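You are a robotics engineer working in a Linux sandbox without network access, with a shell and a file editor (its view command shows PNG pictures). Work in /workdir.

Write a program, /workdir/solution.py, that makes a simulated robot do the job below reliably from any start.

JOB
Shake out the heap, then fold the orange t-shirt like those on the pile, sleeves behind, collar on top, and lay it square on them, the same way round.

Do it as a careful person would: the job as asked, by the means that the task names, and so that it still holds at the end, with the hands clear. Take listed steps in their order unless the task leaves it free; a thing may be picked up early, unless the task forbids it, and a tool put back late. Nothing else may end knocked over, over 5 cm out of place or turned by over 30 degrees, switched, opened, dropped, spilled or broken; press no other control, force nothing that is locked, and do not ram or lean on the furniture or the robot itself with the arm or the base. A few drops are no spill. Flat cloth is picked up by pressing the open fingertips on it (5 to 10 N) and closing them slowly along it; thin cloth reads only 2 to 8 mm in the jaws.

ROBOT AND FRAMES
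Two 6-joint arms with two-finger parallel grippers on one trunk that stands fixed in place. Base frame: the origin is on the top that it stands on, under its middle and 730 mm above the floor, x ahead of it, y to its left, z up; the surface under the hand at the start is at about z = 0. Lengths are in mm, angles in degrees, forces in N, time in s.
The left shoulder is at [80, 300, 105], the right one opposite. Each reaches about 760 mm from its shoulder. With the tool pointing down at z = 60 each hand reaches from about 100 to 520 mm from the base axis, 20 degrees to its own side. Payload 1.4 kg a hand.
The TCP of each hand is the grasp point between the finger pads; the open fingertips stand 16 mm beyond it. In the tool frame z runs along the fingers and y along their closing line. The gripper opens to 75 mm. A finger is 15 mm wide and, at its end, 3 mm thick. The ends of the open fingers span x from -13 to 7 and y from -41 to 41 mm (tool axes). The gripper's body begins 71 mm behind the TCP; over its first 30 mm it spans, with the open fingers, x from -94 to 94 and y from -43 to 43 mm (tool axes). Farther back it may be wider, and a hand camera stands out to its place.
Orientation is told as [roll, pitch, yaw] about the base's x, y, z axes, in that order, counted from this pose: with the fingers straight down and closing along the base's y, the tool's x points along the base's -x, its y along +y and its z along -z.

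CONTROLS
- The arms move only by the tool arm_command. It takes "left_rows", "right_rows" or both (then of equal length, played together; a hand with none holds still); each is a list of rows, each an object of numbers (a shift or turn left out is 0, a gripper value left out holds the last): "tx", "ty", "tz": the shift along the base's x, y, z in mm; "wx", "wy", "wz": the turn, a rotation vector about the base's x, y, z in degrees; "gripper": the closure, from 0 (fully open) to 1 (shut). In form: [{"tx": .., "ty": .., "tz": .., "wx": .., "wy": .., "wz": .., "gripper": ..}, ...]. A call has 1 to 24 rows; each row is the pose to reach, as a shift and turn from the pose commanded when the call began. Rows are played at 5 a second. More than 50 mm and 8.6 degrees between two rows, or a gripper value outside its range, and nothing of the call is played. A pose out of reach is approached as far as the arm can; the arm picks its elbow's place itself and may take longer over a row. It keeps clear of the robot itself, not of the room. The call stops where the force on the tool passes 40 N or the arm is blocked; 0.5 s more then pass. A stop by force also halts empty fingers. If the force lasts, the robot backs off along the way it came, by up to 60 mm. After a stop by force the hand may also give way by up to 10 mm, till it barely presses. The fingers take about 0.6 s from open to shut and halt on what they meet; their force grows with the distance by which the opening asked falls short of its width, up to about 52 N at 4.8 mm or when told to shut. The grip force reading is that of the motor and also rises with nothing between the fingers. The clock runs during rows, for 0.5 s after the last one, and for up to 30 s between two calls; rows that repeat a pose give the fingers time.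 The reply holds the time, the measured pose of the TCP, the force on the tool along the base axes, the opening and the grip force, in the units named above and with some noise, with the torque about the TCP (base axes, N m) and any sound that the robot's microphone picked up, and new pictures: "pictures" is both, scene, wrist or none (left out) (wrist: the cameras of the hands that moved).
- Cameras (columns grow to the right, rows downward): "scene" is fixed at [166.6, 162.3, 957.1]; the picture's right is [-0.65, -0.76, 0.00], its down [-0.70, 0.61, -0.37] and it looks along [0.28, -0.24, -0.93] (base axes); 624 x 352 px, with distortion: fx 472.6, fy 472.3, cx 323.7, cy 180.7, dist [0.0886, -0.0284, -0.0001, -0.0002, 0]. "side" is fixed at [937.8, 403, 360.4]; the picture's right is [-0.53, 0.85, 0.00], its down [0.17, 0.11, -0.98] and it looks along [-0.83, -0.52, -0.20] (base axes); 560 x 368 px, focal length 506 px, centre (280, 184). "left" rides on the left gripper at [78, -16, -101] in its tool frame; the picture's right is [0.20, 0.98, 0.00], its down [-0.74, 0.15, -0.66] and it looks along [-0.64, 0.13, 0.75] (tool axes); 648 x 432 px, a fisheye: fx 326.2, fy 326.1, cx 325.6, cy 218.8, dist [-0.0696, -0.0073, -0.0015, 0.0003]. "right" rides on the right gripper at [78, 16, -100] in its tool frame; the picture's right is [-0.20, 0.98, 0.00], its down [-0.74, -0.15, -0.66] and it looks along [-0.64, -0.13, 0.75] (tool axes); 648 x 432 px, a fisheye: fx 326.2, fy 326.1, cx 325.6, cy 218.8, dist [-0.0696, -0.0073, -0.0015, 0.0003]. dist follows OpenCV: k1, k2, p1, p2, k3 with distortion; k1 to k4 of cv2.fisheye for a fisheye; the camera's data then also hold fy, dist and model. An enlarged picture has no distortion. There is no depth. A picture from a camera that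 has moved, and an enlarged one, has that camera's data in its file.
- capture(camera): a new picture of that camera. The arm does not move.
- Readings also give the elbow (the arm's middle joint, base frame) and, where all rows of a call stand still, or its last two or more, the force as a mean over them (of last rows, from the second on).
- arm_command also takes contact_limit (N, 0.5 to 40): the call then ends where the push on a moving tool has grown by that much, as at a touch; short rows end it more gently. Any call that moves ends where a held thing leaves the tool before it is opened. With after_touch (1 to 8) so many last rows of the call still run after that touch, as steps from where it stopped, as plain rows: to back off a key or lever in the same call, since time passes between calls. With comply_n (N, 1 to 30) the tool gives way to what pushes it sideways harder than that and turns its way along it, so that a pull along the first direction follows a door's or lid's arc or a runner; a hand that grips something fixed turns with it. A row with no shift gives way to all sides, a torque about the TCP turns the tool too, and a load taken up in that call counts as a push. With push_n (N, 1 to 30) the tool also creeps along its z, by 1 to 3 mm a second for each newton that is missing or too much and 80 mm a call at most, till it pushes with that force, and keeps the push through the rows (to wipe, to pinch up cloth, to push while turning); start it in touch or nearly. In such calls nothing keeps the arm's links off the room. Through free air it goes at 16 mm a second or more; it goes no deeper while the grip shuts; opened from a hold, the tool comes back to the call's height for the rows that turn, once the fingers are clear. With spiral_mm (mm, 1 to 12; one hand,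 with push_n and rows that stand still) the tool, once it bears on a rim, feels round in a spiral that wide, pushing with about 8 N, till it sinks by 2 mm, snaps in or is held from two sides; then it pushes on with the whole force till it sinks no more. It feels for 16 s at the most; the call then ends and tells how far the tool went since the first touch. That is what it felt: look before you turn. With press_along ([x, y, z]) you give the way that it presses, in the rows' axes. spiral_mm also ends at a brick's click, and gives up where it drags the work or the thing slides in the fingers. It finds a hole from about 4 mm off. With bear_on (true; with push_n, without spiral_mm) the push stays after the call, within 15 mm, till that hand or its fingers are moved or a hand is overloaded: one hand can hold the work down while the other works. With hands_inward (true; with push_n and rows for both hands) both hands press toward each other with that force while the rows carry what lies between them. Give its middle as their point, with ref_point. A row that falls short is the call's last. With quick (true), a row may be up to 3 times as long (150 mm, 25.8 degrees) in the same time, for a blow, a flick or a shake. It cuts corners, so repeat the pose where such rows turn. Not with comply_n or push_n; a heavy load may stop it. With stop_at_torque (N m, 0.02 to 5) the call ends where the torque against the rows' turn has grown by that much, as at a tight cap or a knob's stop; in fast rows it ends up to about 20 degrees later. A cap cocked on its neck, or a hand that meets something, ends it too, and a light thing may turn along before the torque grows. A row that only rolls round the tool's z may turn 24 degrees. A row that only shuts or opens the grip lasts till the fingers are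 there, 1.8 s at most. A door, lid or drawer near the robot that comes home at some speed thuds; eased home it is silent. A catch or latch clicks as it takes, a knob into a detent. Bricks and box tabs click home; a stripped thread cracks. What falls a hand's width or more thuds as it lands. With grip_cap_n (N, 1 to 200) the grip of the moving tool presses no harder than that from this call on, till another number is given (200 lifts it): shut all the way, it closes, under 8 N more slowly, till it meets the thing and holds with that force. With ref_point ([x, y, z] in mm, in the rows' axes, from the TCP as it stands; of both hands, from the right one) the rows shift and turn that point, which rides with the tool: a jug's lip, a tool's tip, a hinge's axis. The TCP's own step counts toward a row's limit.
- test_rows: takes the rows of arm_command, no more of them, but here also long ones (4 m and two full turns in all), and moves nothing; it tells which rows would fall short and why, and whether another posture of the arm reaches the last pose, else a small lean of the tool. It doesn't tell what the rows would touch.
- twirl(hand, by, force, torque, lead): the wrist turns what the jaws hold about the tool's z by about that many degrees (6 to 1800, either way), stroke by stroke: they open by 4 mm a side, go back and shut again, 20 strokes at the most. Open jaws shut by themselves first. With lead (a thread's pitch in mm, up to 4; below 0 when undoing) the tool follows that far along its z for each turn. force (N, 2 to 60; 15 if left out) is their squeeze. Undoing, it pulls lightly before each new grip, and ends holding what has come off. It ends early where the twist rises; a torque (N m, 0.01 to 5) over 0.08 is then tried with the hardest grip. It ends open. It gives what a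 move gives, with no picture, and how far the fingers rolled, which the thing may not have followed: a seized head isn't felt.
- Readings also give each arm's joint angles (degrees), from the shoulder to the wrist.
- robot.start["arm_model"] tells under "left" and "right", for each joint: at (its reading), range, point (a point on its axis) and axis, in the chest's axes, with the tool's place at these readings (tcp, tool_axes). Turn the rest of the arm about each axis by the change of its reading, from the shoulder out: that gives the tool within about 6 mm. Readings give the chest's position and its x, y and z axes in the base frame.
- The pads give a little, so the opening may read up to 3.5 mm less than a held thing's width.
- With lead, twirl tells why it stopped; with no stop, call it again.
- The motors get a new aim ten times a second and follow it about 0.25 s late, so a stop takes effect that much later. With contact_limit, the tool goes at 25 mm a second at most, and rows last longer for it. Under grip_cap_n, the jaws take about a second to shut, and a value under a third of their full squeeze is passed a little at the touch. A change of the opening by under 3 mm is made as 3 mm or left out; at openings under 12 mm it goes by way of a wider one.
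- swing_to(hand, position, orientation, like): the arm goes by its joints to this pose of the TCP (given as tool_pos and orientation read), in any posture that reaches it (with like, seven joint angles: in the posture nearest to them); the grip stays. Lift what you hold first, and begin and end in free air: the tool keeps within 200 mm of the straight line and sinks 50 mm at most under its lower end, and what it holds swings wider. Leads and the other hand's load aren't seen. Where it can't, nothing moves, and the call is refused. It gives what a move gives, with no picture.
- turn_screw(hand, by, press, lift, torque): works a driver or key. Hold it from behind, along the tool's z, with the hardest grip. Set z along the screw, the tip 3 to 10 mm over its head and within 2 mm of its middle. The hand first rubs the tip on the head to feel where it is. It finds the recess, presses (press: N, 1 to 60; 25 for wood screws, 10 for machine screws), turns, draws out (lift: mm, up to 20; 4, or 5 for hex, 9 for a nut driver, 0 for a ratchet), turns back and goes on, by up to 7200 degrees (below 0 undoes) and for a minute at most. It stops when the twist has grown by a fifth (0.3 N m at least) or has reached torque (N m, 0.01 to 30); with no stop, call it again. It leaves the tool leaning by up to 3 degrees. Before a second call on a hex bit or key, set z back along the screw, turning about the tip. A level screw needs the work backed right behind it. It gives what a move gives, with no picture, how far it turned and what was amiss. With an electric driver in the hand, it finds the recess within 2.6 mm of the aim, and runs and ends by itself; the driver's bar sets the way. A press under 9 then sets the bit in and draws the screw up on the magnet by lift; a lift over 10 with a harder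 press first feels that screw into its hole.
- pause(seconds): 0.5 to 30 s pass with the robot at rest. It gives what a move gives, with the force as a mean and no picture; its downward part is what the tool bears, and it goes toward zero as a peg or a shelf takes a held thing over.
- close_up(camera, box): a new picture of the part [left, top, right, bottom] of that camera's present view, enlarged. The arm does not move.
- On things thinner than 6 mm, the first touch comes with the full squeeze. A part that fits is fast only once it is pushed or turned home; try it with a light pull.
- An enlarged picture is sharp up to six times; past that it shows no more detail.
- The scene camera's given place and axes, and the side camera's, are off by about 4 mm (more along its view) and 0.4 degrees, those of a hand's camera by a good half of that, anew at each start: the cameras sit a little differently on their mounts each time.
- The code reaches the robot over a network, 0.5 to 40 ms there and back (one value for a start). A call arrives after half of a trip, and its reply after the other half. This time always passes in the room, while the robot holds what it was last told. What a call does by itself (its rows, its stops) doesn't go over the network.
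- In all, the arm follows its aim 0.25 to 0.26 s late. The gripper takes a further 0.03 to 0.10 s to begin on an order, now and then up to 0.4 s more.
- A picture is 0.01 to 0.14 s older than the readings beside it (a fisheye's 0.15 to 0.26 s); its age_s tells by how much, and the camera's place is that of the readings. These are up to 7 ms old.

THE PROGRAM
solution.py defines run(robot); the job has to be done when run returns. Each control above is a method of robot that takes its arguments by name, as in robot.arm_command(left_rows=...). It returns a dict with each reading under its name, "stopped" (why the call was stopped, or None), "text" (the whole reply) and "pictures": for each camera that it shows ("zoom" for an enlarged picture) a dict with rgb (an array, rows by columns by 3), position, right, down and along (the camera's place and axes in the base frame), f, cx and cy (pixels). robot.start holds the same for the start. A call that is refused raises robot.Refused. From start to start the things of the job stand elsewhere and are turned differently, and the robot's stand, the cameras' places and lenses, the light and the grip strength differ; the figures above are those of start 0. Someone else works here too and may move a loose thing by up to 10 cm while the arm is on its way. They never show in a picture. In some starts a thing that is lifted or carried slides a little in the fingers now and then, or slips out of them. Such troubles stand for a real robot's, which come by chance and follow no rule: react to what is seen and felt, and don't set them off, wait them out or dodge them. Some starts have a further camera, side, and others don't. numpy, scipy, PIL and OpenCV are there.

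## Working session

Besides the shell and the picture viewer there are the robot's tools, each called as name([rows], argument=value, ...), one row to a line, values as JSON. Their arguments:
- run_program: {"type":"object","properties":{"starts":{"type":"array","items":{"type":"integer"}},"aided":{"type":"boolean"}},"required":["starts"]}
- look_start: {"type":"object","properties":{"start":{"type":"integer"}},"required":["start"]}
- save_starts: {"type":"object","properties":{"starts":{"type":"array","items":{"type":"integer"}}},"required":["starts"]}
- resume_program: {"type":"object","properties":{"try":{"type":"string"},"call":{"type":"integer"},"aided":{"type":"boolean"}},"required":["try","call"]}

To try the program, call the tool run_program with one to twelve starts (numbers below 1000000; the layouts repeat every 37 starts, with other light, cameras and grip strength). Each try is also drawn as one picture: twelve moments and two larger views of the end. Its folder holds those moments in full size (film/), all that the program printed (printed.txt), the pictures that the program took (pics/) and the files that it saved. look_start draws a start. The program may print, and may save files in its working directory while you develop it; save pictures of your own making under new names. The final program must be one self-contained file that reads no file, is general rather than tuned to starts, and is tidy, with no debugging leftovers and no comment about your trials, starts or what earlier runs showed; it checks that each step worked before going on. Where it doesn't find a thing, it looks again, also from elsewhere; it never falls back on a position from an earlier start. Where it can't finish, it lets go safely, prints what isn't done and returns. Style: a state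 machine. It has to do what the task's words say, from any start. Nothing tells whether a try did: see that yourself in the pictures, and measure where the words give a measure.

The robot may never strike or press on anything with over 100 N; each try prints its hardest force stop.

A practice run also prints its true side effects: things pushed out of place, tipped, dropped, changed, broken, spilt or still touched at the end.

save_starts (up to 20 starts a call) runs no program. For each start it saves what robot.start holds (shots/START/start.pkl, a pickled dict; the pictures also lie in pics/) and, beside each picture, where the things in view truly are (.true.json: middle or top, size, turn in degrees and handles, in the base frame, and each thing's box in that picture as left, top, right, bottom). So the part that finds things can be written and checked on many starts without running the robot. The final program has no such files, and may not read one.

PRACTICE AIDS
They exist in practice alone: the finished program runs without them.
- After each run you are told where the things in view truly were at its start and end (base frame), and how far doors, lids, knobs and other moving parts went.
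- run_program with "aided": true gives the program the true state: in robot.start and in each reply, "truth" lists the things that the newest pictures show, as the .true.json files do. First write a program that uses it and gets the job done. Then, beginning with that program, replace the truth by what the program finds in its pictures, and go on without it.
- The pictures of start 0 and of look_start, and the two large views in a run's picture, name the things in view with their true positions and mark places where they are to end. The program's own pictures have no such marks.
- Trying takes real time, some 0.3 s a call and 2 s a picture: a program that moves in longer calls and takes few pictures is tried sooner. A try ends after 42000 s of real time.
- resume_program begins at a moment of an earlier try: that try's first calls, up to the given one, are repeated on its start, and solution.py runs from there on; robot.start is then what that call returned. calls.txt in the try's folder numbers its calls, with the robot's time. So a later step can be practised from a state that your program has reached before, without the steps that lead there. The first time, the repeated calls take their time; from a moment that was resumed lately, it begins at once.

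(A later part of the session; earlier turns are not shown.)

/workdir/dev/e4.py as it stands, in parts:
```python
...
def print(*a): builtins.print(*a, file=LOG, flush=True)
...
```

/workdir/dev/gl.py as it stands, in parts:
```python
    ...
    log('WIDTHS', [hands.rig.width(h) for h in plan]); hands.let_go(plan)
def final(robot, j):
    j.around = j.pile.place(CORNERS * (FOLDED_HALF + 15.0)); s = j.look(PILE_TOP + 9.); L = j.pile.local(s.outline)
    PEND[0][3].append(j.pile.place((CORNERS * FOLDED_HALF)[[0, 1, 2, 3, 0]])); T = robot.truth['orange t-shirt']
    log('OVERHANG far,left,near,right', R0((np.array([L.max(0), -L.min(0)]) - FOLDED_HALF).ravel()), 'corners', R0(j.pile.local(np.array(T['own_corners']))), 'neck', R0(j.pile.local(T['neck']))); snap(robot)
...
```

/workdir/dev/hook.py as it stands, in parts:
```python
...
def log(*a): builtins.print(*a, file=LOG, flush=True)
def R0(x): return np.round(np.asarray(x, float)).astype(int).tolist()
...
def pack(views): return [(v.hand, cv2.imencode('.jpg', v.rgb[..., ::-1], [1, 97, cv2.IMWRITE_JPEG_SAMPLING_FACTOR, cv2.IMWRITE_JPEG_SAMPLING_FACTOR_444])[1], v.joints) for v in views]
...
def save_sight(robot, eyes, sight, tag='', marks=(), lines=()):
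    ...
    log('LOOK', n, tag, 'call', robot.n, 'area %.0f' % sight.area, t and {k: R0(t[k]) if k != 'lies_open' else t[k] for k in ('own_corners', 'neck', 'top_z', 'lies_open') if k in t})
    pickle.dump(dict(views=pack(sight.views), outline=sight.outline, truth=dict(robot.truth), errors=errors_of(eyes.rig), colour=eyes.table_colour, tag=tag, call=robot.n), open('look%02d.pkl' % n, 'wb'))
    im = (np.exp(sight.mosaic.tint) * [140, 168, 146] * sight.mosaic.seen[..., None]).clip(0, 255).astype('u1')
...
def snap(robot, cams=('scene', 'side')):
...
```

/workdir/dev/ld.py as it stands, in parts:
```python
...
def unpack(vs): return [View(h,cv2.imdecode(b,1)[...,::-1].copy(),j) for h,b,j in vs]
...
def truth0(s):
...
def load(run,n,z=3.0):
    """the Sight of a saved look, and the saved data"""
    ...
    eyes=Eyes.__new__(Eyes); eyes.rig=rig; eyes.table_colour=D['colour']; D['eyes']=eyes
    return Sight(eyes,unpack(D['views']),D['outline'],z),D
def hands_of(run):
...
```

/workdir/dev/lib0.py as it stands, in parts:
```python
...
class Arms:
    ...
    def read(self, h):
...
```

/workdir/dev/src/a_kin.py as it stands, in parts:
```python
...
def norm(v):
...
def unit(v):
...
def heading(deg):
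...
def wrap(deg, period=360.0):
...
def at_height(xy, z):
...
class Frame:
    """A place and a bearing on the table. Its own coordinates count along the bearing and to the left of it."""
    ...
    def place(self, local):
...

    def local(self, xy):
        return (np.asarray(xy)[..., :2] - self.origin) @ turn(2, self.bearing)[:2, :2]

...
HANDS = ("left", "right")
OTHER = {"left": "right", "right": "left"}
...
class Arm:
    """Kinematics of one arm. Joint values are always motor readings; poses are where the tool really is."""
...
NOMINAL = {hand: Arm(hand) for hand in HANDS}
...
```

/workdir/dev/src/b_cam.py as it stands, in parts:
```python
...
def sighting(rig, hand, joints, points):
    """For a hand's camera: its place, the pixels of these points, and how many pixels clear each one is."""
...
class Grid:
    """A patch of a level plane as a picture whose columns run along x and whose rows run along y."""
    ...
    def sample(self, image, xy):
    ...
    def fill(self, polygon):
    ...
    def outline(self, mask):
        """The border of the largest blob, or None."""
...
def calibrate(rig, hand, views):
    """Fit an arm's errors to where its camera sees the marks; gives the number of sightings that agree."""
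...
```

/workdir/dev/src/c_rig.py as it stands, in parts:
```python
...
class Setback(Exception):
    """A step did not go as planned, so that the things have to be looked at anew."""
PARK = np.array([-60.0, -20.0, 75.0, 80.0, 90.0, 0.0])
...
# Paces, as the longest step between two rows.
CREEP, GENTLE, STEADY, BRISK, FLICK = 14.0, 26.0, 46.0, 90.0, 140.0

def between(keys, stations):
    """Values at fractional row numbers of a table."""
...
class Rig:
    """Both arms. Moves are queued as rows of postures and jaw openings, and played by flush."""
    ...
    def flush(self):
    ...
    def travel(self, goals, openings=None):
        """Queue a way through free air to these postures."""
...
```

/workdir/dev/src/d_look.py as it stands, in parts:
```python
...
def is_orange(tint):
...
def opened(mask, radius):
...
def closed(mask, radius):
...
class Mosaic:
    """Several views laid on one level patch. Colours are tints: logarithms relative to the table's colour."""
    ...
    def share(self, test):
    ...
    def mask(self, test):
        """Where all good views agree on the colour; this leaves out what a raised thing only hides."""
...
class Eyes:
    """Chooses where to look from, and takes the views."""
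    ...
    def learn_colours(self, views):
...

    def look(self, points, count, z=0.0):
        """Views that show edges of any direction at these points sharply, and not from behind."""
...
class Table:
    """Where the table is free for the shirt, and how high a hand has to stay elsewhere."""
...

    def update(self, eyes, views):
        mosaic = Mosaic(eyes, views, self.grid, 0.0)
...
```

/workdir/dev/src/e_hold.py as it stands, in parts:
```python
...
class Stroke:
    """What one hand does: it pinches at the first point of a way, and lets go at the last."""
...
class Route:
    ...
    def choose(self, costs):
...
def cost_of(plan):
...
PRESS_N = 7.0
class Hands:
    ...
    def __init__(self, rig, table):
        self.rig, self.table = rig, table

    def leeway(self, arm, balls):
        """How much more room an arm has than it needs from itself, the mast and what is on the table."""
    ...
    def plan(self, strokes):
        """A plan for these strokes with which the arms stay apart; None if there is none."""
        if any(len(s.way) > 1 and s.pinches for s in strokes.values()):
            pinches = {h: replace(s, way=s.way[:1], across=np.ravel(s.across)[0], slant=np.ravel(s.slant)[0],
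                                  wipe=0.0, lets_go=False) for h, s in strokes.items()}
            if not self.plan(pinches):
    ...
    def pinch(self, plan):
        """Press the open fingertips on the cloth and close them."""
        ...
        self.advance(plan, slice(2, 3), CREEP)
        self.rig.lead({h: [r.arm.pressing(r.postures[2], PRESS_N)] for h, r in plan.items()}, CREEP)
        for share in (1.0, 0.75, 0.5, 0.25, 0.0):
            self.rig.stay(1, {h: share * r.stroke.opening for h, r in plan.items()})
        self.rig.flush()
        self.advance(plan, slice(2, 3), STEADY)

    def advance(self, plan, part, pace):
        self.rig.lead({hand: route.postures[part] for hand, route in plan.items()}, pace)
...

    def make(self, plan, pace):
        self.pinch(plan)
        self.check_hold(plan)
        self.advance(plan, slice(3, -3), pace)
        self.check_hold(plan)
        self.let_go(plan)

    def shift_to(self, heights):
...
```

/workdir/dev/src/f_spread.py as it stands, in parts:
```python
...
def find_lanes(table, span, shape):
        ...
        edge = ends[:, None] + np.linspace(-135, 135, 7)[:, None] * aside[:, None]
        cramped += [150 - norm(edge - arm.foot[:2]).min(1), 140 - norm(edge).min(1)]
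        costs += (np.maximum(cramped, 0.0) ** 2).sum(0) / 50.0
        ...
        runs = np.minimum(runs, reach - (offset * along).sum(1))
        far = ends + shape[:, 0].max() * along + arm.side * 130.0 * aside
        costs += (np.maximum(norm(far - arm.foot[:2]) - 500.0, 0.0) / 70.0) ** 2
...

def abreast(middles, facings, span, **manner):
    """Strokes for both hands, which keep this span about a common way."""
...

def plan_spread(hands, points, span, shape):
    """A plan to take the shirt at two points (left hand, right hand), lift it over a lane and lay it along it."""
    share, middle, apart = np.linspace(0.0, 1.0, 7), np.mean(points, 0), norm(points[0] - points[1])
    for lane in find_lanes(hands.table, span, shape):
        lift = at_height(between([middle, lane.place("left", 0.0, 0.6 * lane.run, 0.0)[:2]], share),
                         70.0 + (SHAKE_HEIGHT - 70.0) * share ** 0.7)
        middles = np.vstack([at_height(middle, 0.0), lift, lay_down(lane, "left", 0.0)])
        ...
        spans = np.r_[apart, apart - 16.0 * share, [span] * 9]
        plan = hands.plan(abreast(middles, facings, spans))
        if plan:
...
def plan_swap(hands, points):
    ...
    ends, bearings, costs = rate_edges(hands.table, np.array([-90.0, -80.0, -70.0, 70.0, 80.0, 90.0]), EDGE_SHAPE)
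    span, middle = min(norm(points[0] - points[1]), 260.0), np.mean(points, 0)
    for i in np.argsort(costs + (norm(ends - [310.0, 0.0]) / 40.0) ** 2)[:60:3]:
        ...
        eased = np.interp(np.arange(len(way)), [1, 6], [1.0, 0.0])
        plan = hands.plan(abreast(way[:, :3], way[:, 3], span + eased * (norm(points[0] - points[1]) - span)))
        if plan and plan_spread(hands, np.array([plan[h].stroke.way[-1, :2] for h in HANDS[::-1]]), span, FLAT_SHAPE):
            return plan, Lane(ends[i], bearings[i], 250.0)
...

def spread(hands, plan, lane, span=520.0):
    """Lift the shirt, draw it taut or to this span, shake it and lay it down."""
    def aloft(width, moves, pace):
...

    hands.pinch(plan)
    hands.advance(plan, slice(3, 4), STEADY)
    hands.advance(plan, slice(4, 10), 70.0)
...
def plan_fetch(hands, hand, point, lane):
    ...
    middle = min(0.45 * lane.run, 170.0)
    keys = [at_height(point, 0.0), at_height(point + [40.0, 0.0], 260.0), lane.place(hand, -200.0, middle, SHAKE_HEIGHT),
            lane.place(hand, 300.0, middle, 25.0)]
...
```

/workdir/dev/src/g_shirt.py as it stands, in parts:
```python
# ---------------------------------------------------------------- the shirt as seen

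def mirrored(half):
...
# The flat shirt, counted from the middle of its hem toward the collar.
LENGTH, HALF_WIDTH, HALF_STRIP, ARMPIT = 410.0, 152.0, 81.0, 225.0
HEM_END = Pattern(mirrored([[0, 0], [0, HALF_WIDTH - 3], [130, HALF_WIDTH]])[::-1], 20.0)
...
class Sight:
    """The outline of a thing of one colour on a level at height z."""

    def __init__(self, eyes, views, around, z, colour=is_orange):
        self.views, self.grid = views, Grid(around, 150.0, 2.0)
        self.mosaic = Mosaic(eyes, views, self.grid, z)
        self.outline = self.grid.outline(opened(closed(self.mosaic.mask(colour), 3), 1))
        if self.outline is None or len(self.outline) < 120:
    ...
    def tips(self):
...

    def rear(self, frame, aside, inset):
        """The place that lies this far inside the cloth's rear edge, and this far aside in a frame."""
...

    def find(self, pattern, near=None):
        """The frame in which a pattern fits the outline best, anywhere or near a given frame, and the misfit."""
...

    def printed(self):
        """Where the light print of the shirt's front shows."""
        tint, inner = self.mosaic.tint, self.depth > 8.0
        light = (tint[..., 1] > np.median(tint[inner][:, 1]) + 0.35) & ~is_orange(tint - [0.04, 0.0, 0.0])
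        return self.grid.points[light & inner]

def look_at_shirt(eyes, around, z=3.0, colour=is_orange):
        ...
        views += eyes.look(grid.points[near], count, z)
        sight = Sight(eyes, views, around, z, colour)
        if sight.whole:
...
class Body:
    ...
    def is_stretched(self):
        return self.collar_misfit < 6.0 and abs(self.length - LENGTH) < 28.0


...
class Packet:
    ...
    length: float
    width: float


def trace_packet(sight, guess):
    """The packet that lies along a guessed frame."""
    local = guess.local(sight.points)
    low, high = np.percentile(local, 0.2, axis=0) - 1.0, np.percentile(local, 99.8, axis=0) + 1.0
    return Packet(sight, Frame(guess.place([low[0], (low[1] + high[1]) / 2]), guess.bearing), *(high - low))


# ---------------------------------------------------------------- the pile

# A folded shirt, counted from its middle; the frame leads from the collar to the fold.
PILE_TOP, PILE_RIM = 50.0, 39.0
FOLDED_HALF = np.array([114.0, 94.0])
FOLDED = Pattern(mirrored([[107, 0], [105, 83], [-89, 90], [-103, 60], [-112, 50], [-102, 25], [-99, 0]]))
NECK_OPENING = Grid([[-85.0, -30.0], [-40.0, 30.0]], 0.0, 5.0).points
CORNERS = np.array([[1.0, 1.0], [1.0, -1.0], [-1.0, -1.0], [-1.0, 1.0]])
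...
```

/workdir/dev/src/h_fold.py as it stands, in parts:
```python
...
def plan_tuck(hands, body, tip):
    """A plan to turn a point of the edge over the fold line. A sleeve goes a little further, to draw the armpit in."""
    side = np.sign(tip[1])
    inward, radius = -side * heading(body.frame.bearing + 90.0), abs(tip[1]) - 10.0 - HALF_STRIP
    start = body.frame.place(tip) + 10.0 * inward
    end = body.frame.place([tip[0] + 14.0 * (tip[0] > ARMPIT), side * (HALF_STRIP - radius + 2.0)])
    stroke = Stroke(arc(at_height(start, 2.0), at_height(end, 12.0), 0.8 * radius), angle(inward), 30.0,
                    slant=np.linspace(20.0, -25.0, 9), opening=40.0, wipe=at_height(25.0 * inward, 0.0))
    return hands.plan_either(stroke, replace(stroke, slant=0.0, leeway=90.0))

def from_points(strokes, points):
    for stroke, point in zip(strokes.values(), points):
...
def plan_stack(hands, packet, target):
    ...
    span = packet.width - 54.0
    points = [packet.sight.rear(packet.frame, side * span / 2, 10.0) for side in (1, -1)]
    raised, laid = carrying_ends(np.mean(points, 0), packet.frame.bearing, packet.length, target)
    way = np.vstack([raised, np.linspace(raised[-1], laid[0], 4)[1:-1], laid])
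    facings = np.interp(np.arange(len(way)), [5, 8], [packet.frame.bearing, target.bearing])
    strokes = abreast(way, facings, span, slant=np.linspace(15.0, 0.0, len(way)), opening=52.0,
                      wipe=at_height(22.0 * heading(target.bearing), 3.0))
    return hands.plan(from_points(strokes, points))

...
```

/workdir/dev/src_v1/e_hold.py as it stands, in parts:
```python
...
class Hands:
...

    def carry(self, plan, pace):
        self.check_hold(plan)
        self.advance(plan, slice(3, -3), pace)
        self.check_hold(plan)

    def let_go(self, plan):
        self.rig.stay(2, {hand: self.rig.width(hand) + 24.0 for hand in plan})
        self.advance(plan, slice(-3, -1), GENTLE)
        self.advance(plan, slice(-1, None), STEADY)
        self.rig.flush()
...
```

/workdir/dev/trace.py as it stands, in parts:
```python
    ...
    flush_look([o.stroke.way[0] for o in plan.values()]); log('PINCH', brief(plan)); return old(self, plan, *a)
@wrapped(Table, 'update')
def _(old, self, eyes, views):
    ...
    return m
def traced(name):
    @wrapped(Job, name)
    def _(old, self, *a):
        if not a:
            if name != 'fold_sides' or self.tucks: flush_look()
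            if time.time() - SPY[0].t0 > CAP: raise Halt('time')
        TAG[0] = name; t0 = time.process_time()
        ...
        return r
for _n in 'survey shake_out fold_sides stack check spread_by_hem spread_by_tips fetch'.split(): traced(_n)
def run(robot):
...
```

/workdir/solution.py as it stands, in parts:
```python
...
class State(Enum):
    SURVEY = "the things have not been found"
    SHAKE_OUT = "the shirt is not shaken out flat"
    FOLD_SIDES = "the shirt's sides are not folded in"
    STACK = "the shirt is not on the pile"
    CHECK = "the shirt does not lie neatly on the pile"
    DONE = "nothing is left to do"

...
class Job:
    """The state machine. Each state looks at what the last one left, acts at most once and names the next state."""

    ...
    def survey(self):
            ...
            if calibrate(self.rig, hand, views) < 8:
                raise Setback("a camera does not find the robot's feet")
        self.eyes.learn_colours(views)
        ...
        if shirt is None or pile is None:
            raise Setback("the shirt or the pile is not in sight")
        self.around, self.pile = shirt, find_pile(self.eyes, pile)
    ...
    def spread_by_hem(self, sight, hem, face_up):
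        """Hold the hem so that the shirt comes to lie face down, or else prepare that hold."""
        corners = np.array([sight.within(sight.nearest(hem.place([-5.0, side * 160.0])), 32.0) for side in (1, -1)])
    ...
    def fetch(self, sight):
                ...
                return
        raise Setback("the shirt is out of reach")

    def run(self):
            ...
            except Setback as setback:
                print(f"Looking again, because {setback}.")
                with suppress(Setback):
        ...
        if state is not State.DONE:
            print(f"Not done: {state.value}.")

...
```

View /workdir/dev/m.png

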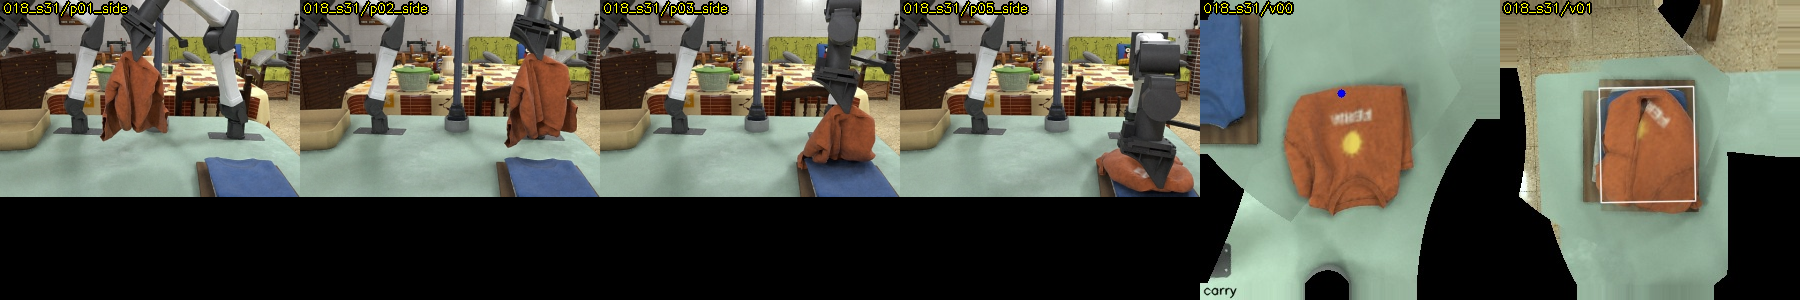

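```bash
cd /workdir; cat > dev/src/j_job.py <<'EOF'
# ---------------------------------------------------------------- the job

HEM_SPAN = 275.0


class State(Enum):
    SURVEY = "the things have not been found"
    SHAKE_OUT = "the shirt is not shaken out flat"
    FOLD_SIDES = "the shirt's sides are not folded in"
    FOLD_HEM = "the shirt is not folded in half"
    STACK = "the shirt is not on the pile"
    CHECK = "the shirt does not lie neatly on the pile"
    DONE = "nothing is left to do"


# How often each state may be gone through.
PATIENCE = {State.SURVEY: 5, State.SHAKE_OUT: 50, State.FOLD_SIDES: 50, State.FOLD_HEM: 14, State.STACK: 12,
            State.CHECK: 16}


class Hold(Enum):
    """What the shirt was held by when it was last laid down."""
    NONE, TIPS, HEM, HEM_TO_SWAP = range(4)


class Job:
    """The state machine. Each state looks at what the last one left, acts at most once and names the next state."""

    def __init__(self, robot):
        self.rig, self.table = Rig(robot), Table()
        self.eyes, self.hands = Eyes(self.rig), Hands(self.rig, self.table)
        self.visits = dict.fromkeys(State, 0)
        self.around = None          # points round the place where the shirt should be
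        self.sight = None           # the last look, if nothing has been touched since
        self.pile = self.body = None
        self.hold, self.lane, self.held_ends = Hold.NONE, None, None
        self.hem_holds = self.tucks = self.restacks = 0
        self.correction = np.zeros(2)

    # The states

    def survey(self):
        views = []
        for hand in HANDS:
            views += self.eyes.survey(hand, jitter=2.0 * (self.visits[State.SURVEY] - 1))
            if calibrate(self.rig, hand, views) < 8:
                raise Setback("a camera does not find the robot's feet")
        self.eyes.learn_colours(views)
        mosaic = self.table.chart(self.eyes, views)
        shirt, pile = (self.table.grid.outline((mosaic.share(colour) > 0.6) & (self.table.inland > 0))
                       for colour in (is_orange, is_blue))
        if shirt is None or pile is None:
            raise Setback("the shirt or the pile is not in sight")
        self.around, self.pile = shirt, find_pile(self.eyes, pile)
        return State.SHAKE_OUT

    def shake_out(self):
        sight = self.look()
        if self.hold is Hold.HEM_TO_SWAP and self.spread_by_hem(self.held_corners(sight)[::-1]):
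            return State.SHAKE_OUT
        laid = Frame(self.lane.end, self.lane.bearing) if self.hold is Hold.HEM else None
        hem, misfit = sight.find(HEM_END, laid)
        if misfit < (10.0 if laid else 6.5):
            self.body, self.tucks = trace_body(sight, hem), 0
            if self.ready_to_fold():
                return State.FOLD_SIDES
            if self.turn_face_down(sight, hem) if self.hem_holds < 2 else self.spread_by_sleeves():
                return State.SHAKE_OUT
        if not self.spread_by_tips(sight, self.tip_pairs(sight)):
            self.fetch(sight)
        return State.SHAKE_OUT

    def fold_sides(self):
        self.body = trace_body(self.look(5.0), self.body.frame)
        if not self.body.is_stretched() or self.tucks > 8:
            return State.SHAKE_OUT
        tip = next_tuck(self.body)
        if tip is None:
            return State.FOLD_HEM
        plan = plan_tuck(self.hands, self.body, tip)
        self.hold, self.hem_holds = Hold.NONE, 0
        if not plan:
            return State.SHAKE_OUT
        self.tucks += 1
        self.make(plan, GENTLE)
        return State.FOLD_SIDES

    def fold_hem(self):
        self.body = trace_body(self.look(5.0), self.body.frame)
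        plan = self.body.is_strip() and plan_double(self.hands, self.body)
        if not plan:
            return State.SHAKE_OUT
        self.make(plan, CARRYING)
        self.around = self.body.frame.place([0.72 * self.body.length, 0.0] + CORNERS * FOLDED_HALF)
        return State.STACK

    def stack(self):
        packet = trace_packet(self.look(10.0), self.body.frame)
        if not packet.is_sound():
            return State.SHAKE_OUT
        self.pile = find_pile(self.eyes, self.pile.place(CORNERS * FOLDED_HALF))
        plan = plan_stack(self.hands, packet, self.pile)
        if not plan:
            return State.SHAKE_OUT
        self.restacks, self.correction = 0, np.zeros(2)
        self.around = np.vstack([self.around, self.pile.place(CORNERS * FOLDED_HALF)])
        self.make(plan, CARRYING)
        return State.CHECK

    def check(self):
        stacked = inspect_pile(self.eyes, self.pile)
        self.around = stacked.sight.outline
        return State.DONE if stacked.is_neat() else State.SHAKE_OUT

    # Their parts

    def look(self, z=3.0):
        self.sight = self.sight or look_at_shirt(self.eyes, self.around, z)
        self.around = self.sight.outline
        return self.sight

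    def make(self, plan, pace):
        self.sight = None
        self.hands.make(plan, pace)

    def ready_to_fold(self):
        body = self.body
        trunk = body.frame.place(Grid([[20.0, -125.0], [body.length - 50.0, 125.0]], 0.0, 10.0).points)
        cuffs = [body.outermost(side, ARMPIT, np.inf) for side in (1, -1)]
        flat = body.is_stretched() and body.sight.grid.sample(body.sight.depth, trunk).min() > -8.0
        clear = self.table.grid.sample(self.table.room, trunk).min() > 0.0
        return (flat and clear and not body.sight.shows_print() and plan_double(self.hands, body)
                and all(abs(cuff[1]) > HALF_WIDTH + 20.0 and plan_tuck(self.hands, body, cuff) for cuff in cuffs))

    def pinch_place(self, sight, tip, radius=36.0):
        """A place for a pinch near a point of the outline, with the height of what bears it; NaN if that is unsure."""
        point = sight.within(tip, radius)
        on_pile = np.clip(self.pile.local(point), 22.0 - FOLDED_HALF, FOLDED_HALF - 22.0)
        if norm(self.pile.place(on_pile) - point) < 30.0:
            return at_height(self.pile.place(on_pile), PILE_TOP)
        return at_height(point, 0.0 if self.table.grid.sample(self.table.room, point) > 0.0 else np.nan)

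    def held_corners(self, sight):
        outward = unit(self.held_ends - self.held_ends.mean(0)) - 0.6 * heading(self.lane.bearing)
        return np.array([self.pinch_place(sight, sight.tip_near(*pair), 32.0) for pair in zip(self.held_ends, outward)])

    def tip_pairs(self, sight):
        """What hung lowest with each point held before, and then the pairs of tips that lie farthest apart."""
        pairs = sorted(itertools.combinations(sight.tips(), 2), key=lambda pair: -norm(pair[0] - pair[1]))
        if self.hold is not Hold.TIPS:
            return pairs
        lowest = sight.outline[(sight.outline @ heading(self.lane.bearing)).argmax()]
        return [(lowest, sight.tip_near(end, end - sight.points.mean(0))) for end in self.held_ends] + pairs

    def lay(self, hold, plan, lane, newer_first=HANDS):
        self.sight, self.lane = None, lane
        self.hands.pinch(plan)
        self.hold = Hold.NONE
        self.around = [lane.place(hand, 460.0, out, 0.0)[:2] for hand in HANDS for out in (0.0, 390.0)]
        if hold is Hold.HEM_TO_SWAP:
            self.hands.carry(plan, 60.0)
        else:
            spread(self.hands, plan, lane, HEM_SPAN if hold is Hold.HEM else 520.0)
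        self.hold, self.held_ends = hold, np.array([self.hands.tip(hand)[:2] for hand in newer_first])

    def turn_face_down(self, sight, hem):
        """Hold the hem so that the shirt comes to lie face down, or else prepare that hold."""
        corners = np.array([self.pinch_place(sight, sight.nearest(hem.place([-5.0, side * 160.0])), 32.0)
                            for side in ((-1, 1) if sight.shows_print() else (1, -1))])
        if self.spread_by_hem(corners):
            return True
        if not sight.shows_print() and self.body.length < LENGTH - 70.0:
            return self.spread_by_hem(corners[::-1])
        if found := plan_swap(self.hands, corners[::-1]):
            self.hem_holds = 0
            self.lay(Hold.HEM_TO_SWAP, *found)
        return bool(found)

    def spread_by_hem(self, corners):
        if found := self.hands.misses < 3 and plan_spread(self.hands, corners, HEM_SPAN, FLAT_SHAPE):
            self.lay(Hold.HEM, *found)
            self.hem_holds += 1
        return bool(found)

    def spread_by_sleeves(self):
        cuffs = self.body.frame.place([self.body.outermost(side, ARMPIT + 50.0, np.inf) for side in (1, -1)])
        return self.spread_by_tips(self.body.sight, [cuffs])

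    def spread_by_tips(self, sight, pairs):
        for pair in pairs[self.hands.misses // 2:][:10]:
            points = np.array([self.pinch_place(sight, tip) for tip in pair])
            order = min((1, -1), key=lambda o: abs(facing_of(points[::o])))
            apart = norm(points[0] - points[1])
            if found := apart > 110.0 and plan_spread(self.hands, points[::order], max(380.0, apart), LOOSE_SHAPE):
                self.hem_holds = 0
                self.lay(Hold.TIPS, *found, HANDS[::order])
                return True
        return False

    def fetch(self, sight):
        lane = next(find_lanes(self.table, 380.0, LOOSE_SHAPE))
        for tip in self.rig.random.permutation(sight.outline)[:20]:
            point = self.pinch_place(sight, tip, 50.0)
            hand = min(HANDS, key=lambda h: abs(norm(point[:2] - NOMINAL[h].foot[:2]) - 300.0))
            if plan := plan_fetch(self.hands, hand, point, lane):
                self.hold = Hold.NONE
                self.around = np.vstack([self.around, plan[hand].stroke.way[-7:, :2]])
                self.make(plan, 70.0)
                return
        raise Setback("the shirt is out of reach")

    def run(self):
        steps = {State.SURVEY: self.survey, State.SHAKE_OUT: self.shake_out, State.FOLD_SIDES: self.fold_sides,
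                 State.FOLD_HEM: self.fold_hem, State.STACK: self.stack, State.CHECK: self.check}
        state = State.SURVEY
        while state is not State.DONE and self.visits[state] < PATIENCE[state]:
            self.visits[state] += 1
            try:
                state = steps[state]()
                self.hands.misses = 0
            except Setback as setback:
                print(f"Looking again, because {setback}.")
                self.sight = None
                with suppress(Setback):
                    self.hands.set_down()
                self.hands.misses += 1
        with suppress(Setback):
            self.rig.travel(dict.fromkeys(HANDS, PARK))
            self.rig.flush()
        if state is not State.DONE:
            print(f"Not done: {state.value}.")


def run(robot):
    Job(robot).run()
EOF
python3 - <<'EOF'
def edit(p,*pairs):
    p='/workdir/dev/'+p; s=open(p).read()
    for a,b in pairs:
        assert a in s,(p,a); s=s.replace(a,b)
    open(p,'w').write(s)
def cut(p,a,b,new):
    p='/workdir/dev/'+p; s=open(p).read(); i=s.index(a); j=s.index(b,i) if b else len(s); open(p,'w').write(s[:i]+new+s[j:])
import inspect
open('/workdir/dev/ed.py','w').write('''def edit(p,*pairs):
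    p='/workdir/dev/'+p; s=open(p).read()
    for a,b in pairs:
        assert a in s,(p,a); s=s.replace(a,b)
    open(p,'w').write(s)
def cut(p,a,b,new):
    p='/workdir/dev/'+p; s=open(p).read(); i=s.index(a); j=s.index(b,i) if b else len(s); open(p,'w').write(s[:i]+new+s[j:])
''')
edit('src/c_rig.py',('CREEP, GENTLE, STEADY, BRISK, FLICK = 14.0, 26.0, 46.0,','CREEP, GENTLE, CARRYING, STEADY, BRISK, FLICK = 14.0, 26.0, 33.0, 46.0,'))
edit('src/d_look.py',('def update(','def chart('))
cut('src/d_look.py','    def look(self','\n# ------','''    def prospects(self, points):
        """For each hand and posture and each point: the size of a pixel there, and the slope of the line of sight."""
        sizes, slopes = [], []
        for hand in HANDS:
            origins, _, margins = sighting(self.rig, hand, {hand: self.postures, OTHER[hand]: PARK}, points)
            away = points - origins[:, None]
            size = norm(away) ** 2 / -away[..., 2] / self.rig.cameras[hand].focal[0]
            sizes.append(np.where(margins > 8, size, 30.0))
            slopes.append(away[..., :2] / -away[..., 2:])
        return np.concatenate(sizes), np.concatenate(slopes)

    def photograph(self, prospect):
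        hand, posture = divmod(int(prospect), len(self.postures))
        return self.rig.photograph(HANDS[hand], self.postures[posture])

    def look(self, points, count, z=0.0):
        """Views that show edges of any direction at these points sharply, and not from behind."""
        sizes, slopes = self.prospects(at_height(points, z))
        behind = np.maximum(slopes @ heading(np.arange(0.0, 360.0, 90.0)).T, 0.0)
        blurs, chosen = (2.0 * sizes[..., None] + 8.0 * behind).reshape(len(sizes), -1), [0] * count
        for i in list(range(count)) * 2:
            others = blurs[chosen[:i] + chosen[i + 1:]].min(0, initial=60.0)
            chosen[i] = np.minimum(blurs, others).sum(1).argmin()
        return [self.photograph(prospect) for prospect in sorted(set(chosen))]

    def look_down(self, edge, outward, z):
        """A view from straight over an edge, in which what stands out shows alike at every height."""
        sizes, slopes = self.prospects(at_height(np.vstack([edge + shift * outward for shift in (-50.0, 50.0)]), z))
        return self.photograph((sizes.mean(1) + 8.0 * np.abs(slopes.mean(1) @ outward + 0.05)).argmin())

''')
edit('src/e_hold.py',('''        self.rig, self.table = rig, table
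''','''        self.rig, self.table = rig, table
        self.misses = 0     # setbacks in a row; they make the next try differ
'''),('''None if there is none."""
        if any(''','''None if there is none."""
        if any(np.isnan(stroke.way).any() for stroke in strokes.values()):
            return None
        if any('''),('''        self.rig.flush()
        self.advance(plan, slice(2, 3), STEADY)
''','''        self.rig.flush()
        self.advance(plan, slice(2, 3), STEADY)
        self.check_hold(plan)
'''),('''    def make(self, plan, pace):
        self.pinch(plan)
        self.check_hold(plan)
        self.advance(plan, slice(3, -3), pace)
        self.check_hold(plan)
        self.let_go(plan)
''','''    def carry(self, plan, pace):
        self.advance(plan, slice(3, -3), pace)
        self.check_hold(plan)
        self.let_go(plan)

    def make(self, plan, pace):
        self.pinch(plan)
        self.carry(plan, pace)
'''),('r.postures[2], PRESS_N)','r.postures[2], PRESS_N + 3.0 * min(self.misses, 1))'))
edit('src/f_spread.py',('np.mean(points, 0), norm(points[0] - points[1])\n','np.mean(points, 0)[:2], norm(points[0] - points[1])\n'),
('''                         70.0 + (SHAKE_HEIGHT - 70.0) * share ** 0.7)''','''                         between([points[:, 2].max() + 70.0, SHAKE_HEIGHT], share ** 0.7))'''),
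('hands.plan(abreast(middles, facings, spans))','hands.plan(abreast(points, middles, facings, spans))'),
('260.0), np.mean(points, 0)','260.0), np.mean(points, 0)[:2]'),('abreast(way[:, :3]','abreast(points, way[:, :3]'),
('np.array([plan[h].stroke.way[-1, :2] for h in HANDS[::-1]])','at_height([plan[h].stroke.way[-1] for h in HANDS[::-1]], 0.0)'),
('def spread(hands, plan, lane, span=520.0):\n    """Lift the shirt','def spread(hands, plan, lane, span):\n    """Lift the pinched shirt'),('    hands.pinch(plan)\n',''),
('[at_height(point, 0.0), at_height(point + [40.0, 0.0], 260.0)','[point, at_height(point[:2] + [40.0, 0.0], 260.0)'))
cut('src/f_spread.py','def abreast','\n\ndef plan_spread','''def abreast(points, middles, facings, span, **manner):
    """Strokes for both hands, which start at these points and then keep this span about a common way."""
    aside = at_height(np.reshape(span, (-1, 1)) / 2 * heading(facings + 90.0), 0.0)
    manner.setdefault("wipe", at_height(-22.0 * heading(facings[-1]), 2.0))
    return {hand: Stroke(np.vstack([point, (middles + NOMINAL[hand].side * aside)[1:]]), facings, **manner)
            for hand, point in zip(HANDS, points)}
''')
edit('src/g_shirt.py',('= 410.0, 152.0','= 402.0, 152.0'),('abs(self.length - LENGTH) < 28.0\n','''-38.0 < self.length - LENGTH < 28.0

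    def is_strip(self):
        left, right = self.edges(1), self.edges(-1)
        even = np.abs(left + right - 2.0 * HALF_STRIP - 6.0).max() < 28.0 and np.abs(left - right)[-6:].mean() < 28.0
        return even and self.is_stretched()
'''),('''    def __init__(self, eyes, views, around, z, colour=is_orange):
        self.views, self.grid = views, Grid(around, 150.0, 2.0)
        self.mosaic = Mosaic(eyes, views, self.grid, z)
        self.outline = self.grid.outline(opened(closed(self.mosaic.mask(colour), 3), 1))''','''    def __init__(self, mosaic, mask):
        self.mosaic, self.grid = mosaic, mosaic.grid
        self.outline = self.grid.outline(opened(closed(mask, 3), 1))'''),
('The outline of a thing of one colour on a level at height z.','The outline of the largest thing in a mask of a mosaic.'),
('        sight = Sight(eyes, views, around, z, colour)','        mosaic = Mosaic(eyes, views, Grid(around, 150.0, 2.0), z)\n        sight = Sight(mosaic, mosaic.mask(colour))'),
('''    def rear(''','''    def tip_near(self, point, outward):
        return self.outline[(self.outline @ unit(outward) - 0.5 * norm(self.outline - point)).argmax()]

    def rear('''),
('''    def printed(self):
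        """Where the''','''    def shows_print(self):
        """Whether the'''),('return self.grid.points[light & inner]','return (light & inner).sum() > 100'))
cut('src/g_shirt.py','    def rear(','    def find(','''    def reach(self, frame, asides):
        """How far ahead the cloth reaches in a frame, at each of these distances aside; NaN where there is none."""
        u, v = frame.local(self.outline).T
        return np.array([max(u[np.abs(v - aside) < 3.0], default=np.nan) for aside in asides])

''')
cut('src/g_shirt.py','    width: float\n','# ------','''    width: float

    def is_sound(self):
        size = np.array([self.length, self.width])
        return np.abs(size - 2.0 * FOLDED_HALF).max() < 30.0 and self.sight.area > 0.76 * size.prod()


def trace_packet(sight, guess):
    """The packet that lies along a guessed frame."""
    stations = np.linspace(*np.percentile(guess.local(sight.points)[:, 0], [12, 80]), 12)
    middles = (sight.reach(guess.turned(90.0), -stations) - sight.reach(guess.turned(-90.0), stations)) / 2
    frame = guess.turned(np.degrees(np.polyfit(stations, middles, 1)[0]))
    low, high = np.percentile(frame.local(sight.points), [0.2, 99.8], axis=0) + [[-1.0], [1.0]]
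    return Packet(sight, Frame(frame.place([low[0], (low[1] + high[1]) / 2]), frame.bearing), *(high - low))


''')
open('/workdir/dev/src/g_shirt.py','a').write('''class Stacked:
    """The shirt on the pile. Its edges are counted round from the fold."""

    def __init__(self, sight, pile):
        self.sight = sight
        frames, halves = [pile.turned(90.0 * i) for i in range(4)], np.tile(FOLDED_HALF, 2)
        self.overhang = np.array([frame.local(sight.outline)[:, 0].max() for frame in frames]) - halves
        self.edges = np.array([sight.reach(frame, np.linspace(-0.7, 0.7, 11) * across) - half
                               for frame, half, across in zip(frames, halves, halves[::-1])])
        collar, self.collar_misfit = sight.find(COLLAR_END, Frame(pile.place([-100.0, 0.0]), pile.bearing + 180.0))
        self.collar_aside = pile.local(collar.origin)[1] - (self.overhang[1] - self.overhang[3]) / 2

    def is_neat(self):
        return np.abs(self.overhang).max() < 16.0 and np.abs(self.overhang[:2] + self.overhang[2:]).max() < 19.0


def inspect_pile(eyes, pile):
    """Look down on each edge of the pile, and take the shirt's outline there from that view."""
    corners, outward = pile.place(CORNERS * FOLDED_HALF), heading(pile.bearing + np.arange(0.0, 360.0, 90.0))
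    z = PILE_TOP + 8.0
    views = [eyes.look_down(np.linspace(corners[1 - i], corners[-i], 5), outward[i], z) for i in range(4)]
    mosaic = Mosaic(eyes, views, Grid(corners, 150.0, 2.0), z)
    beyond = (mosaic.grid.points - pile.origin) @ outward.T - np.tile(FOLDED_HALF, 2)
    nearest = (np.moveaxis(beyond, -1, 0) - 1000.0 * (mosaic.details == 0)).argmax(0)
    return Stacked(Sight(mosaic, np.choose(nearest, is_orange(mosaic.tints)) & mosaic.seen), pile)


''')
edit('src/a_kin.py',('''    def local(self, xy)''','''    def turned(self, deg):
        return Frame(self.origin, self.bearing + deg)

    def local(self, xy)'''))
cut('src/h_fold.py','def from_points','# ------','''def rear_points(sight, frame, span, inset):
    """Places for both hands, square to a frame, this far inside the cloth's rear edge."""
    rear = -sight.reach(frame.turned(180.0), [-span / 2, span / 2])
    return at_height(frame.place(np.c_[np.minimum(rear.max(), rear + 8.0) + inset, [span / 2, -span / 2]]), 3.0)


def plan_double(hands, body):
    """A plan to take the strip by its hem and lay that on the shoulders."""
    frame, span = body.frame, 2.0 * HALF_STRIP - 44.0
    points = rear_points(body.sight, frame, span, 3.0 + 5.0 * min(hands.misses, 2))
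    end = frame.place([2.0 * body.length - 456.0 - frame.local(points)[:, 0].mean(), 0.0])
    way = arc(points.mean(0), at_height(end, 26.0), 135.0)
    return hands.plan(abreast(points, way, np.full(9, frame.bearing), span, slant=np.linspace(9.0, -35.0, 9),
                              wipe=at_height(30.0 * heading(frame.bearing), 0.0)))


''')
edit('src/h_fold.py',('[packet.sight.rear(packet.frame, side * span / 2, 10.0) for side in (1, -1)]','rear_points(packet.sight, packet.frame, span, 8.0)'),('carrying_ends(np.mean(points, 0),','carrying_ends(points.mean(0)[:2],'),
('''    strokes = abreast(way, facings, span, slant=np.linspace(15.0, 0.0, len(way)), opening=52.0,
                      wipe=at_height(22.0 * heading(target.bearing), 3.0))
    return hands.plan(from_points(strokes, points))''','''    return hands.plan(abreast(points, way, facings, span, slant=np.linspace(15.0, 0.0, len(way)), opening=52.0,
                              wipe=at_height(22.0 * heading(target.bearing), 3.0)))'''),
('''    side = np.sign(tip[1])
    inward, radius = -side * heading(body.frame.bearing + 90.0), abs(tip[1]) - 10.0 - HALF_STRIP
    start = body.frame.place(tip) + 10.0 * inward''','''    side, inset = np.sign(tip[1]), 10.0 + 4.0 * min(hands.misses, 2)
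    inward, radius = -side * heading(body.frame.bearing + 90.0), abs(tip[1]) - inset - HALF_STRIP
    start = body.frame.place(tip) + inset * inward'''),('slant=np.linspace(20.0, -25.0, 9), opening=40.0, ','slant=np.linspace(0.0 if hands.misses else 15.0, -25.0, 9), opening=40.0,\n                    '))
edit('hook.py',('views=pack(sight.views)','views=pack(sight.mosaic.views)'))
edit('ld.py',("return Sight(eyes,unpack(D['views']),D['outline'],z),D","m=Mosaic(eyes,unpack(D['views']),Grid(D['outline'],150.,2.),z); return Sight(m,m.mask(is_orange)),D"))
edit('trace.py',("Table, 'update'","Table, 'chart'"),("fold_sides stack check spread_by_hem","fold_sides fold_hem stack check turn_face_down spread_by_hem"),("            if name != 'fold_sides' or self.tucks: flush_look()\n",""),
("def traced(name)",'''@wrapped(Mosaic, '__init__')
def _(old, self, eyes, views, *a): self.views = list(views); old(self, eyes, views, *a)
@wrapped(globals(), 'trace_packet')
def _(old, *a):
    p = old(*a); log('PACKET', R0(p.frame.origin), round(p.frame.bearing, 1), R0([p.length, p.width]), 'fill %.2f' % (p.sight.area / p.length / p.width)); return p
@wrapped(globals(), 'inspect_pile')
def _(old, eyes, pile):
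    flush_look(); k = old(eyes, pile); PEND.append((eyes, k.sight, SPY[0].n, [pile.place((CORNERS * FOLDED_HALF)[[0, 1, 2, 3, 0]])])); T = SPY[0].truth.get('orange t-shirt')
    log('OVERHANG far,left,near,right', R0(k.overhang), 'med', R0(np.median(np.nan_to_num(k.edges, nan=-99), 1)), 'collar %.0f %.1f' % (k.collar_aside, k.collar_misfit), k.is_neat(), T and (R0(np.c_[pile.local(np.array(T['own_corners'])), np.array(T['own_corners'])[:, 2]]), R0(pile.local(T['neck'])), T['top_z'])); return k
def traced(name)'''))
cut('gl.py','def final','','''def final(robot, j):
    inspect_pile(j.eyes, j.pile); snap(robot)
''')
open('/workdir/dev/x1.py','w').write('''CAP = 4500
@wrapped(Job, 'check')
def _(old, self):
    old(self); raise Halt('checked')
''')
EOF
python3 dev/build.py trace,x1; cat dev/tfake.py; timeout 400 python3 dev/tfake.py 31 flat | head -30 | cut -c1-200
```

```text
import sys,os; sys.path.insert(0,'/workdir/dev'); from fake import *
os.chdir('/tmp/w'); exec(compile(open('/workdir/solution.py').read(),'/workdir/solution.py','exec'))
def rect(t): return np.array(t['centre'][:2])+np.array([[1,1],[1,-1],[-1,-1],[-1,1]])*t['size'][:2]/2@turn(2,t['yaw'])[:2,:2].T
s=int(sys.argv[1]); f=Painter(globals(),s,[]); T={t['name']:t for t in f.start['truth']}; o=T['orange t-shirt']; shirt=np.array(o['corners'])[:,:2]
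if len(sys.argv)>2:
    H=np.array([[0,150],[245,145],[225,195],[320,235],[375,150],[400,55],[390,0]],float); shirt=np.vstack([H,H[::-1]*[1,-1]])+[130,-250]
    o.update(own_corners=[[130,-100,0],[130,-400,0],[450,-15,0],[450,-485,0]],neck=[520,-250,0],lies_open=1)
f.polys=[([[-150,420],[650,420],[650,-800],[-150,-800]],(140,168,146)),(rect(T['linen board']),(120,95,70)),(rect(T['small wash basket']),(170,150,100)),(shirt,(170,90,55))]
for k in PATIENCE: PATIENCE[k]=3
run(f); print("".join(l[:200] for l in open("log.txt") if not l.startswith(("  #","LOOK"))))
Not done: the shirt is not shaken out flat.
PILE [430, 248] 0.6 ('truth at', [0, 0], 0.4)
STATE survey -> SHAKE_OUT call 80 t 82 real 4 cpu 5.7
BODY [130, -250] 0 len 392 k 1.9 [150, 148, 147, 147, 193, 215, 235] [150, 148, 147, 145, 195, 217, 233]
PINCH [('l', (0, 0, 0), (0, 10, 0), 3.7), ('r', (0, 0, 0), (0, -10, -15), 5.6)]
BODY [130, -251] 0 len 392 k 1.8 [149, 147, 147, 147, 194, 216, 234] [149, 147, 145, 145, 194, 214, 232]
PINCH [('l', (0, -20, 0), (0, 0, 0), 4.6), ('r', (0, 0, 0), (0, -10, 0), 6.1)]
BODY [130, -250] 0 len 392 k 2.0 [150, 148, 148, 147, 145, 217, 235] [150, 148, 146, 147, 191, 213, 229]
PINCH [('l', (0, -20, 0), (0, 0, 0), 4.6), ('r', (0, 0, 0), (0, -10, 0), 6.4)]
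```

```bash
cd /workdir; cat dev/t2.py | cut -c1-220; cat >> dev/ld.py <<'EOF'
def fake_sight(poly):
    class M: pass
    m=M(); m.grid=Grid(poly,150.,2.); m.seen=np.ones(m.grid.shape,bool); return Sight(m,m.grid.fill(poly))
def fake_body(f,half=150.):
    H=np.array([[0,150],[245,150],[225,195],[320,235],[375,150],[415,55],[402,0]],float); H[:,1]=np.minimum(H[:,1],half) if half<150 else H[:,1]
    return Body(fake_sight(f.place(np.vstack([H,H[::-1]*[1,-1]]))),f,402.,1.)
def fake_packet(f):
    g=Frame(f.place([190,0]),f.bearing); return Packet(fake_sight(g.place([[0,95],[0,-95],[222,-90],[222,90]])),g,222.,190.)
EOF
cat > dev/t5.py <<'EOF'
exec(open('/workdir/dev/ld.py').read())
H=hands_of('019_start31'); H.rig.arms={h:Arm(h,np.zeros(15)) for h in HANDS}
for b in (0,15,30):
    print('bearing',b)
    for x in (120,150,180,210,240):
        print(x,[(lambda p:int(cost_of(p)) if p else None)(plan_double(H,fake_body(Frame(np.array([x,y],float),b)))) for y in(-60,-120,-160,-200,-240,-280)],flush=True)
EOF
time python3 dev/t5.py
```

```text
exec(open('/workdir/dev/ld.py').read())
for r in sorted(glob.glob('runs/010_*')):
    run=r[5:]; H=hands_of(run); t0=time.time()
    l=next(find_lanes(H.table,275.,FLAT_SHAPE)); P=np.array([l.place(h,275.,0,0)[:2] for h in HANDS]); out=[]
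    for d in (0,320):
        a=plan_swap(H,P+d*heading(l.bearing)); out+=[a and (R0(a[1].end),float(a[1].bearing),round(cost_of(a[0])))]
        a=plan_spread(H,P+d*heading(l.bearing),275.,FLAT_SHAPE); out+=[a and brief(a[0])]
    print(run,*out,'%.1f'%(time.time()-t0))
bearing 0
120 [17, 23, 24, None, None, None]
150 [14, 19, 21, 25, None, None]
180 [18, 23, 20, 20, 29, 30]
210 [17, 18, 21, 19, 28, 29]
240 [20, 19, 20, 22, 27, 43]
bearing 15
120 [20, 19, 23, None, None, None]
150 [15, 16, 19, 19, 25, None]
180 [15, 14, 16, 13, 21, 28]
210 [17, 17, 15, 15, 19, 22]
240 [22, 20, 19, 19, 20, 24]
bearing 30
120 [27, 22, 21, 23, None, None]
150 [19, 15, 18, 16, 59, None]
180 [16, 14, 13, 14, 16, 86]
210 [17, 16, 17, 12, 13, 24]
240 [18, 18, 15, 14, 14, 16]
real	1m8.905s
user	1m6.671s
sys	0m2.436s
```

```bash
cd /workdir; sed -i 's/\[150 - norm(edge - arm.foot/[165 - norm(edge - arm.foot/; s/far = ends + shape\[:, 0\].max() \* along/far = ends + 340.0 * along/' dev/src/f_spread.py; cat > dev/t6.py <<'EOF'
exec(open('/workdir/dev/ld.py').read())
for r in sorted(glob.glob('runs/019_*')):
    H=hands_of(r[5:]); b=truth0(int(r.split('start')[1]))['folded blue t-shirt']; pile=Frame(np.array(b['centre'][:2]),wrap(b['yaw']-90))
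    l=next(find_lanes(H.table,275.,FLAT_SHAPE)); f=Frame(l.end-18*heading(l.bearing),l.bearing); B=fake_body(f); c=lambda p:p and int(cost_of(p))
    print(r[9:],R0(l.end),int(l.bearing),int(l.run),[c(plan_tuck(H,B,B.outermost(s,*k))) for s in(1,-1) for k in((42,50),(225,999))],c(plan_double(H,B)),c(plan_stack(H,fake_packet(f),pile)),'room collar',R0(H.table.grid.sample(H.table.room,f.place([[415,55],[415,-55]]))),flush=True)
EOF
time python3 dev/t6.py; python3 - <<'EOF'
exec(open('/workdir/dev/ld.py').read())
for r,n in(('024_start31',1),('025_start31',5)):
    s,D=load(r,n,10.); p=trace_packet(s,Frame(np.array([156.,-183]),18.3)); print(p.frame,p.length,p.width,p.is_sound(),s.area/p.length/p.width)
s,D=load('025_start31',4,5.); print(trace_body(s,Frame(np.array([156.,-183]),18.3)).is_strip())
s,D=load('024_start31',2,58.); k=Stacked(s,Frame(np.array([431.,249]),1.2)); print(k.overhang,k.edges,k.collar_aside,k.collar_misfit)
EOF
```

```text
start0 [210, -210] 8 450 [0, 12, 0, 1] 16 12 room collar [33, 27]
start1 [210, -210] 8 450 [0, 12, 0, 1] 18 9 room collar [9, 3]
start12 [210, -105] 0 450 [1, None, 0, 3] 19 14 room collar [9, 3]
start14 [210, -210] 8 450 [0, 12, 0, 1] 18 11 room collar [15, 9]
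start2 [210, -180] 8 450 [0, None, 0, 1] 17 10 room collar [21, 3]
start20 [150, -15] -32 416 [4, 6, 7, 1] 22 11 room collar [75, 119]
start3 [240, -300] 24 450 [0, 3, 0, 3] 15 15 room collar [105, 51]
start31 [195, -180] 16 450 [0, 9, 0, 1] 16 14 room collar [63, 39]
start33 [240, -300] 24 450 [0, 6, 0, 3] 15 13 room collar [98, 81]
start5 [210, -225] 16 450 [0, 9, 0, 1] 14 17 room collar [93, 51]
start7 [135, -30] -32 418 [8, 4, 12, 1] 26 11 room collar [45, 104]
start8 [210, -210] 8 450 [0, None, 0, 1] 18 10 room collar [10, -9]
Frame(origin=array([ 324.5, -135.2]), bearing=np.float64(23.633752702601214)) 233.30103366657022 206.67328224361668 True 0.8611054643467819
Frame(origin=array([ 328.4, -136.3]), bearing=np.float64(23.438042036391472)) 228.29599213176567 184.69504486525412 True 0.8738024183614098
True
[23.2 15.   0.8 23.4] [[ 17.4   9.7  16.   20.3  20.5  16.8  19.1  19.4  19.6  21.9  20.2]
 [  4.7   1.    3.4   5.7   8.   10.4  12.7  15.   11.4   9.6   2. ]
 [-18.1 -13.8  -7.5  -1.2  -5.  -10.8 -16.4 -16.2 -19.9 -23.6 -21.4]
 [  0.1   2.4   8.7  11.1  13.4  13.8  12.1  14.4  14.7  19.1  23.4]] -21.945802542233572 2.978780248457145
real	0m31.355s
user	0m30.880s
sys	0m0.664s
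```

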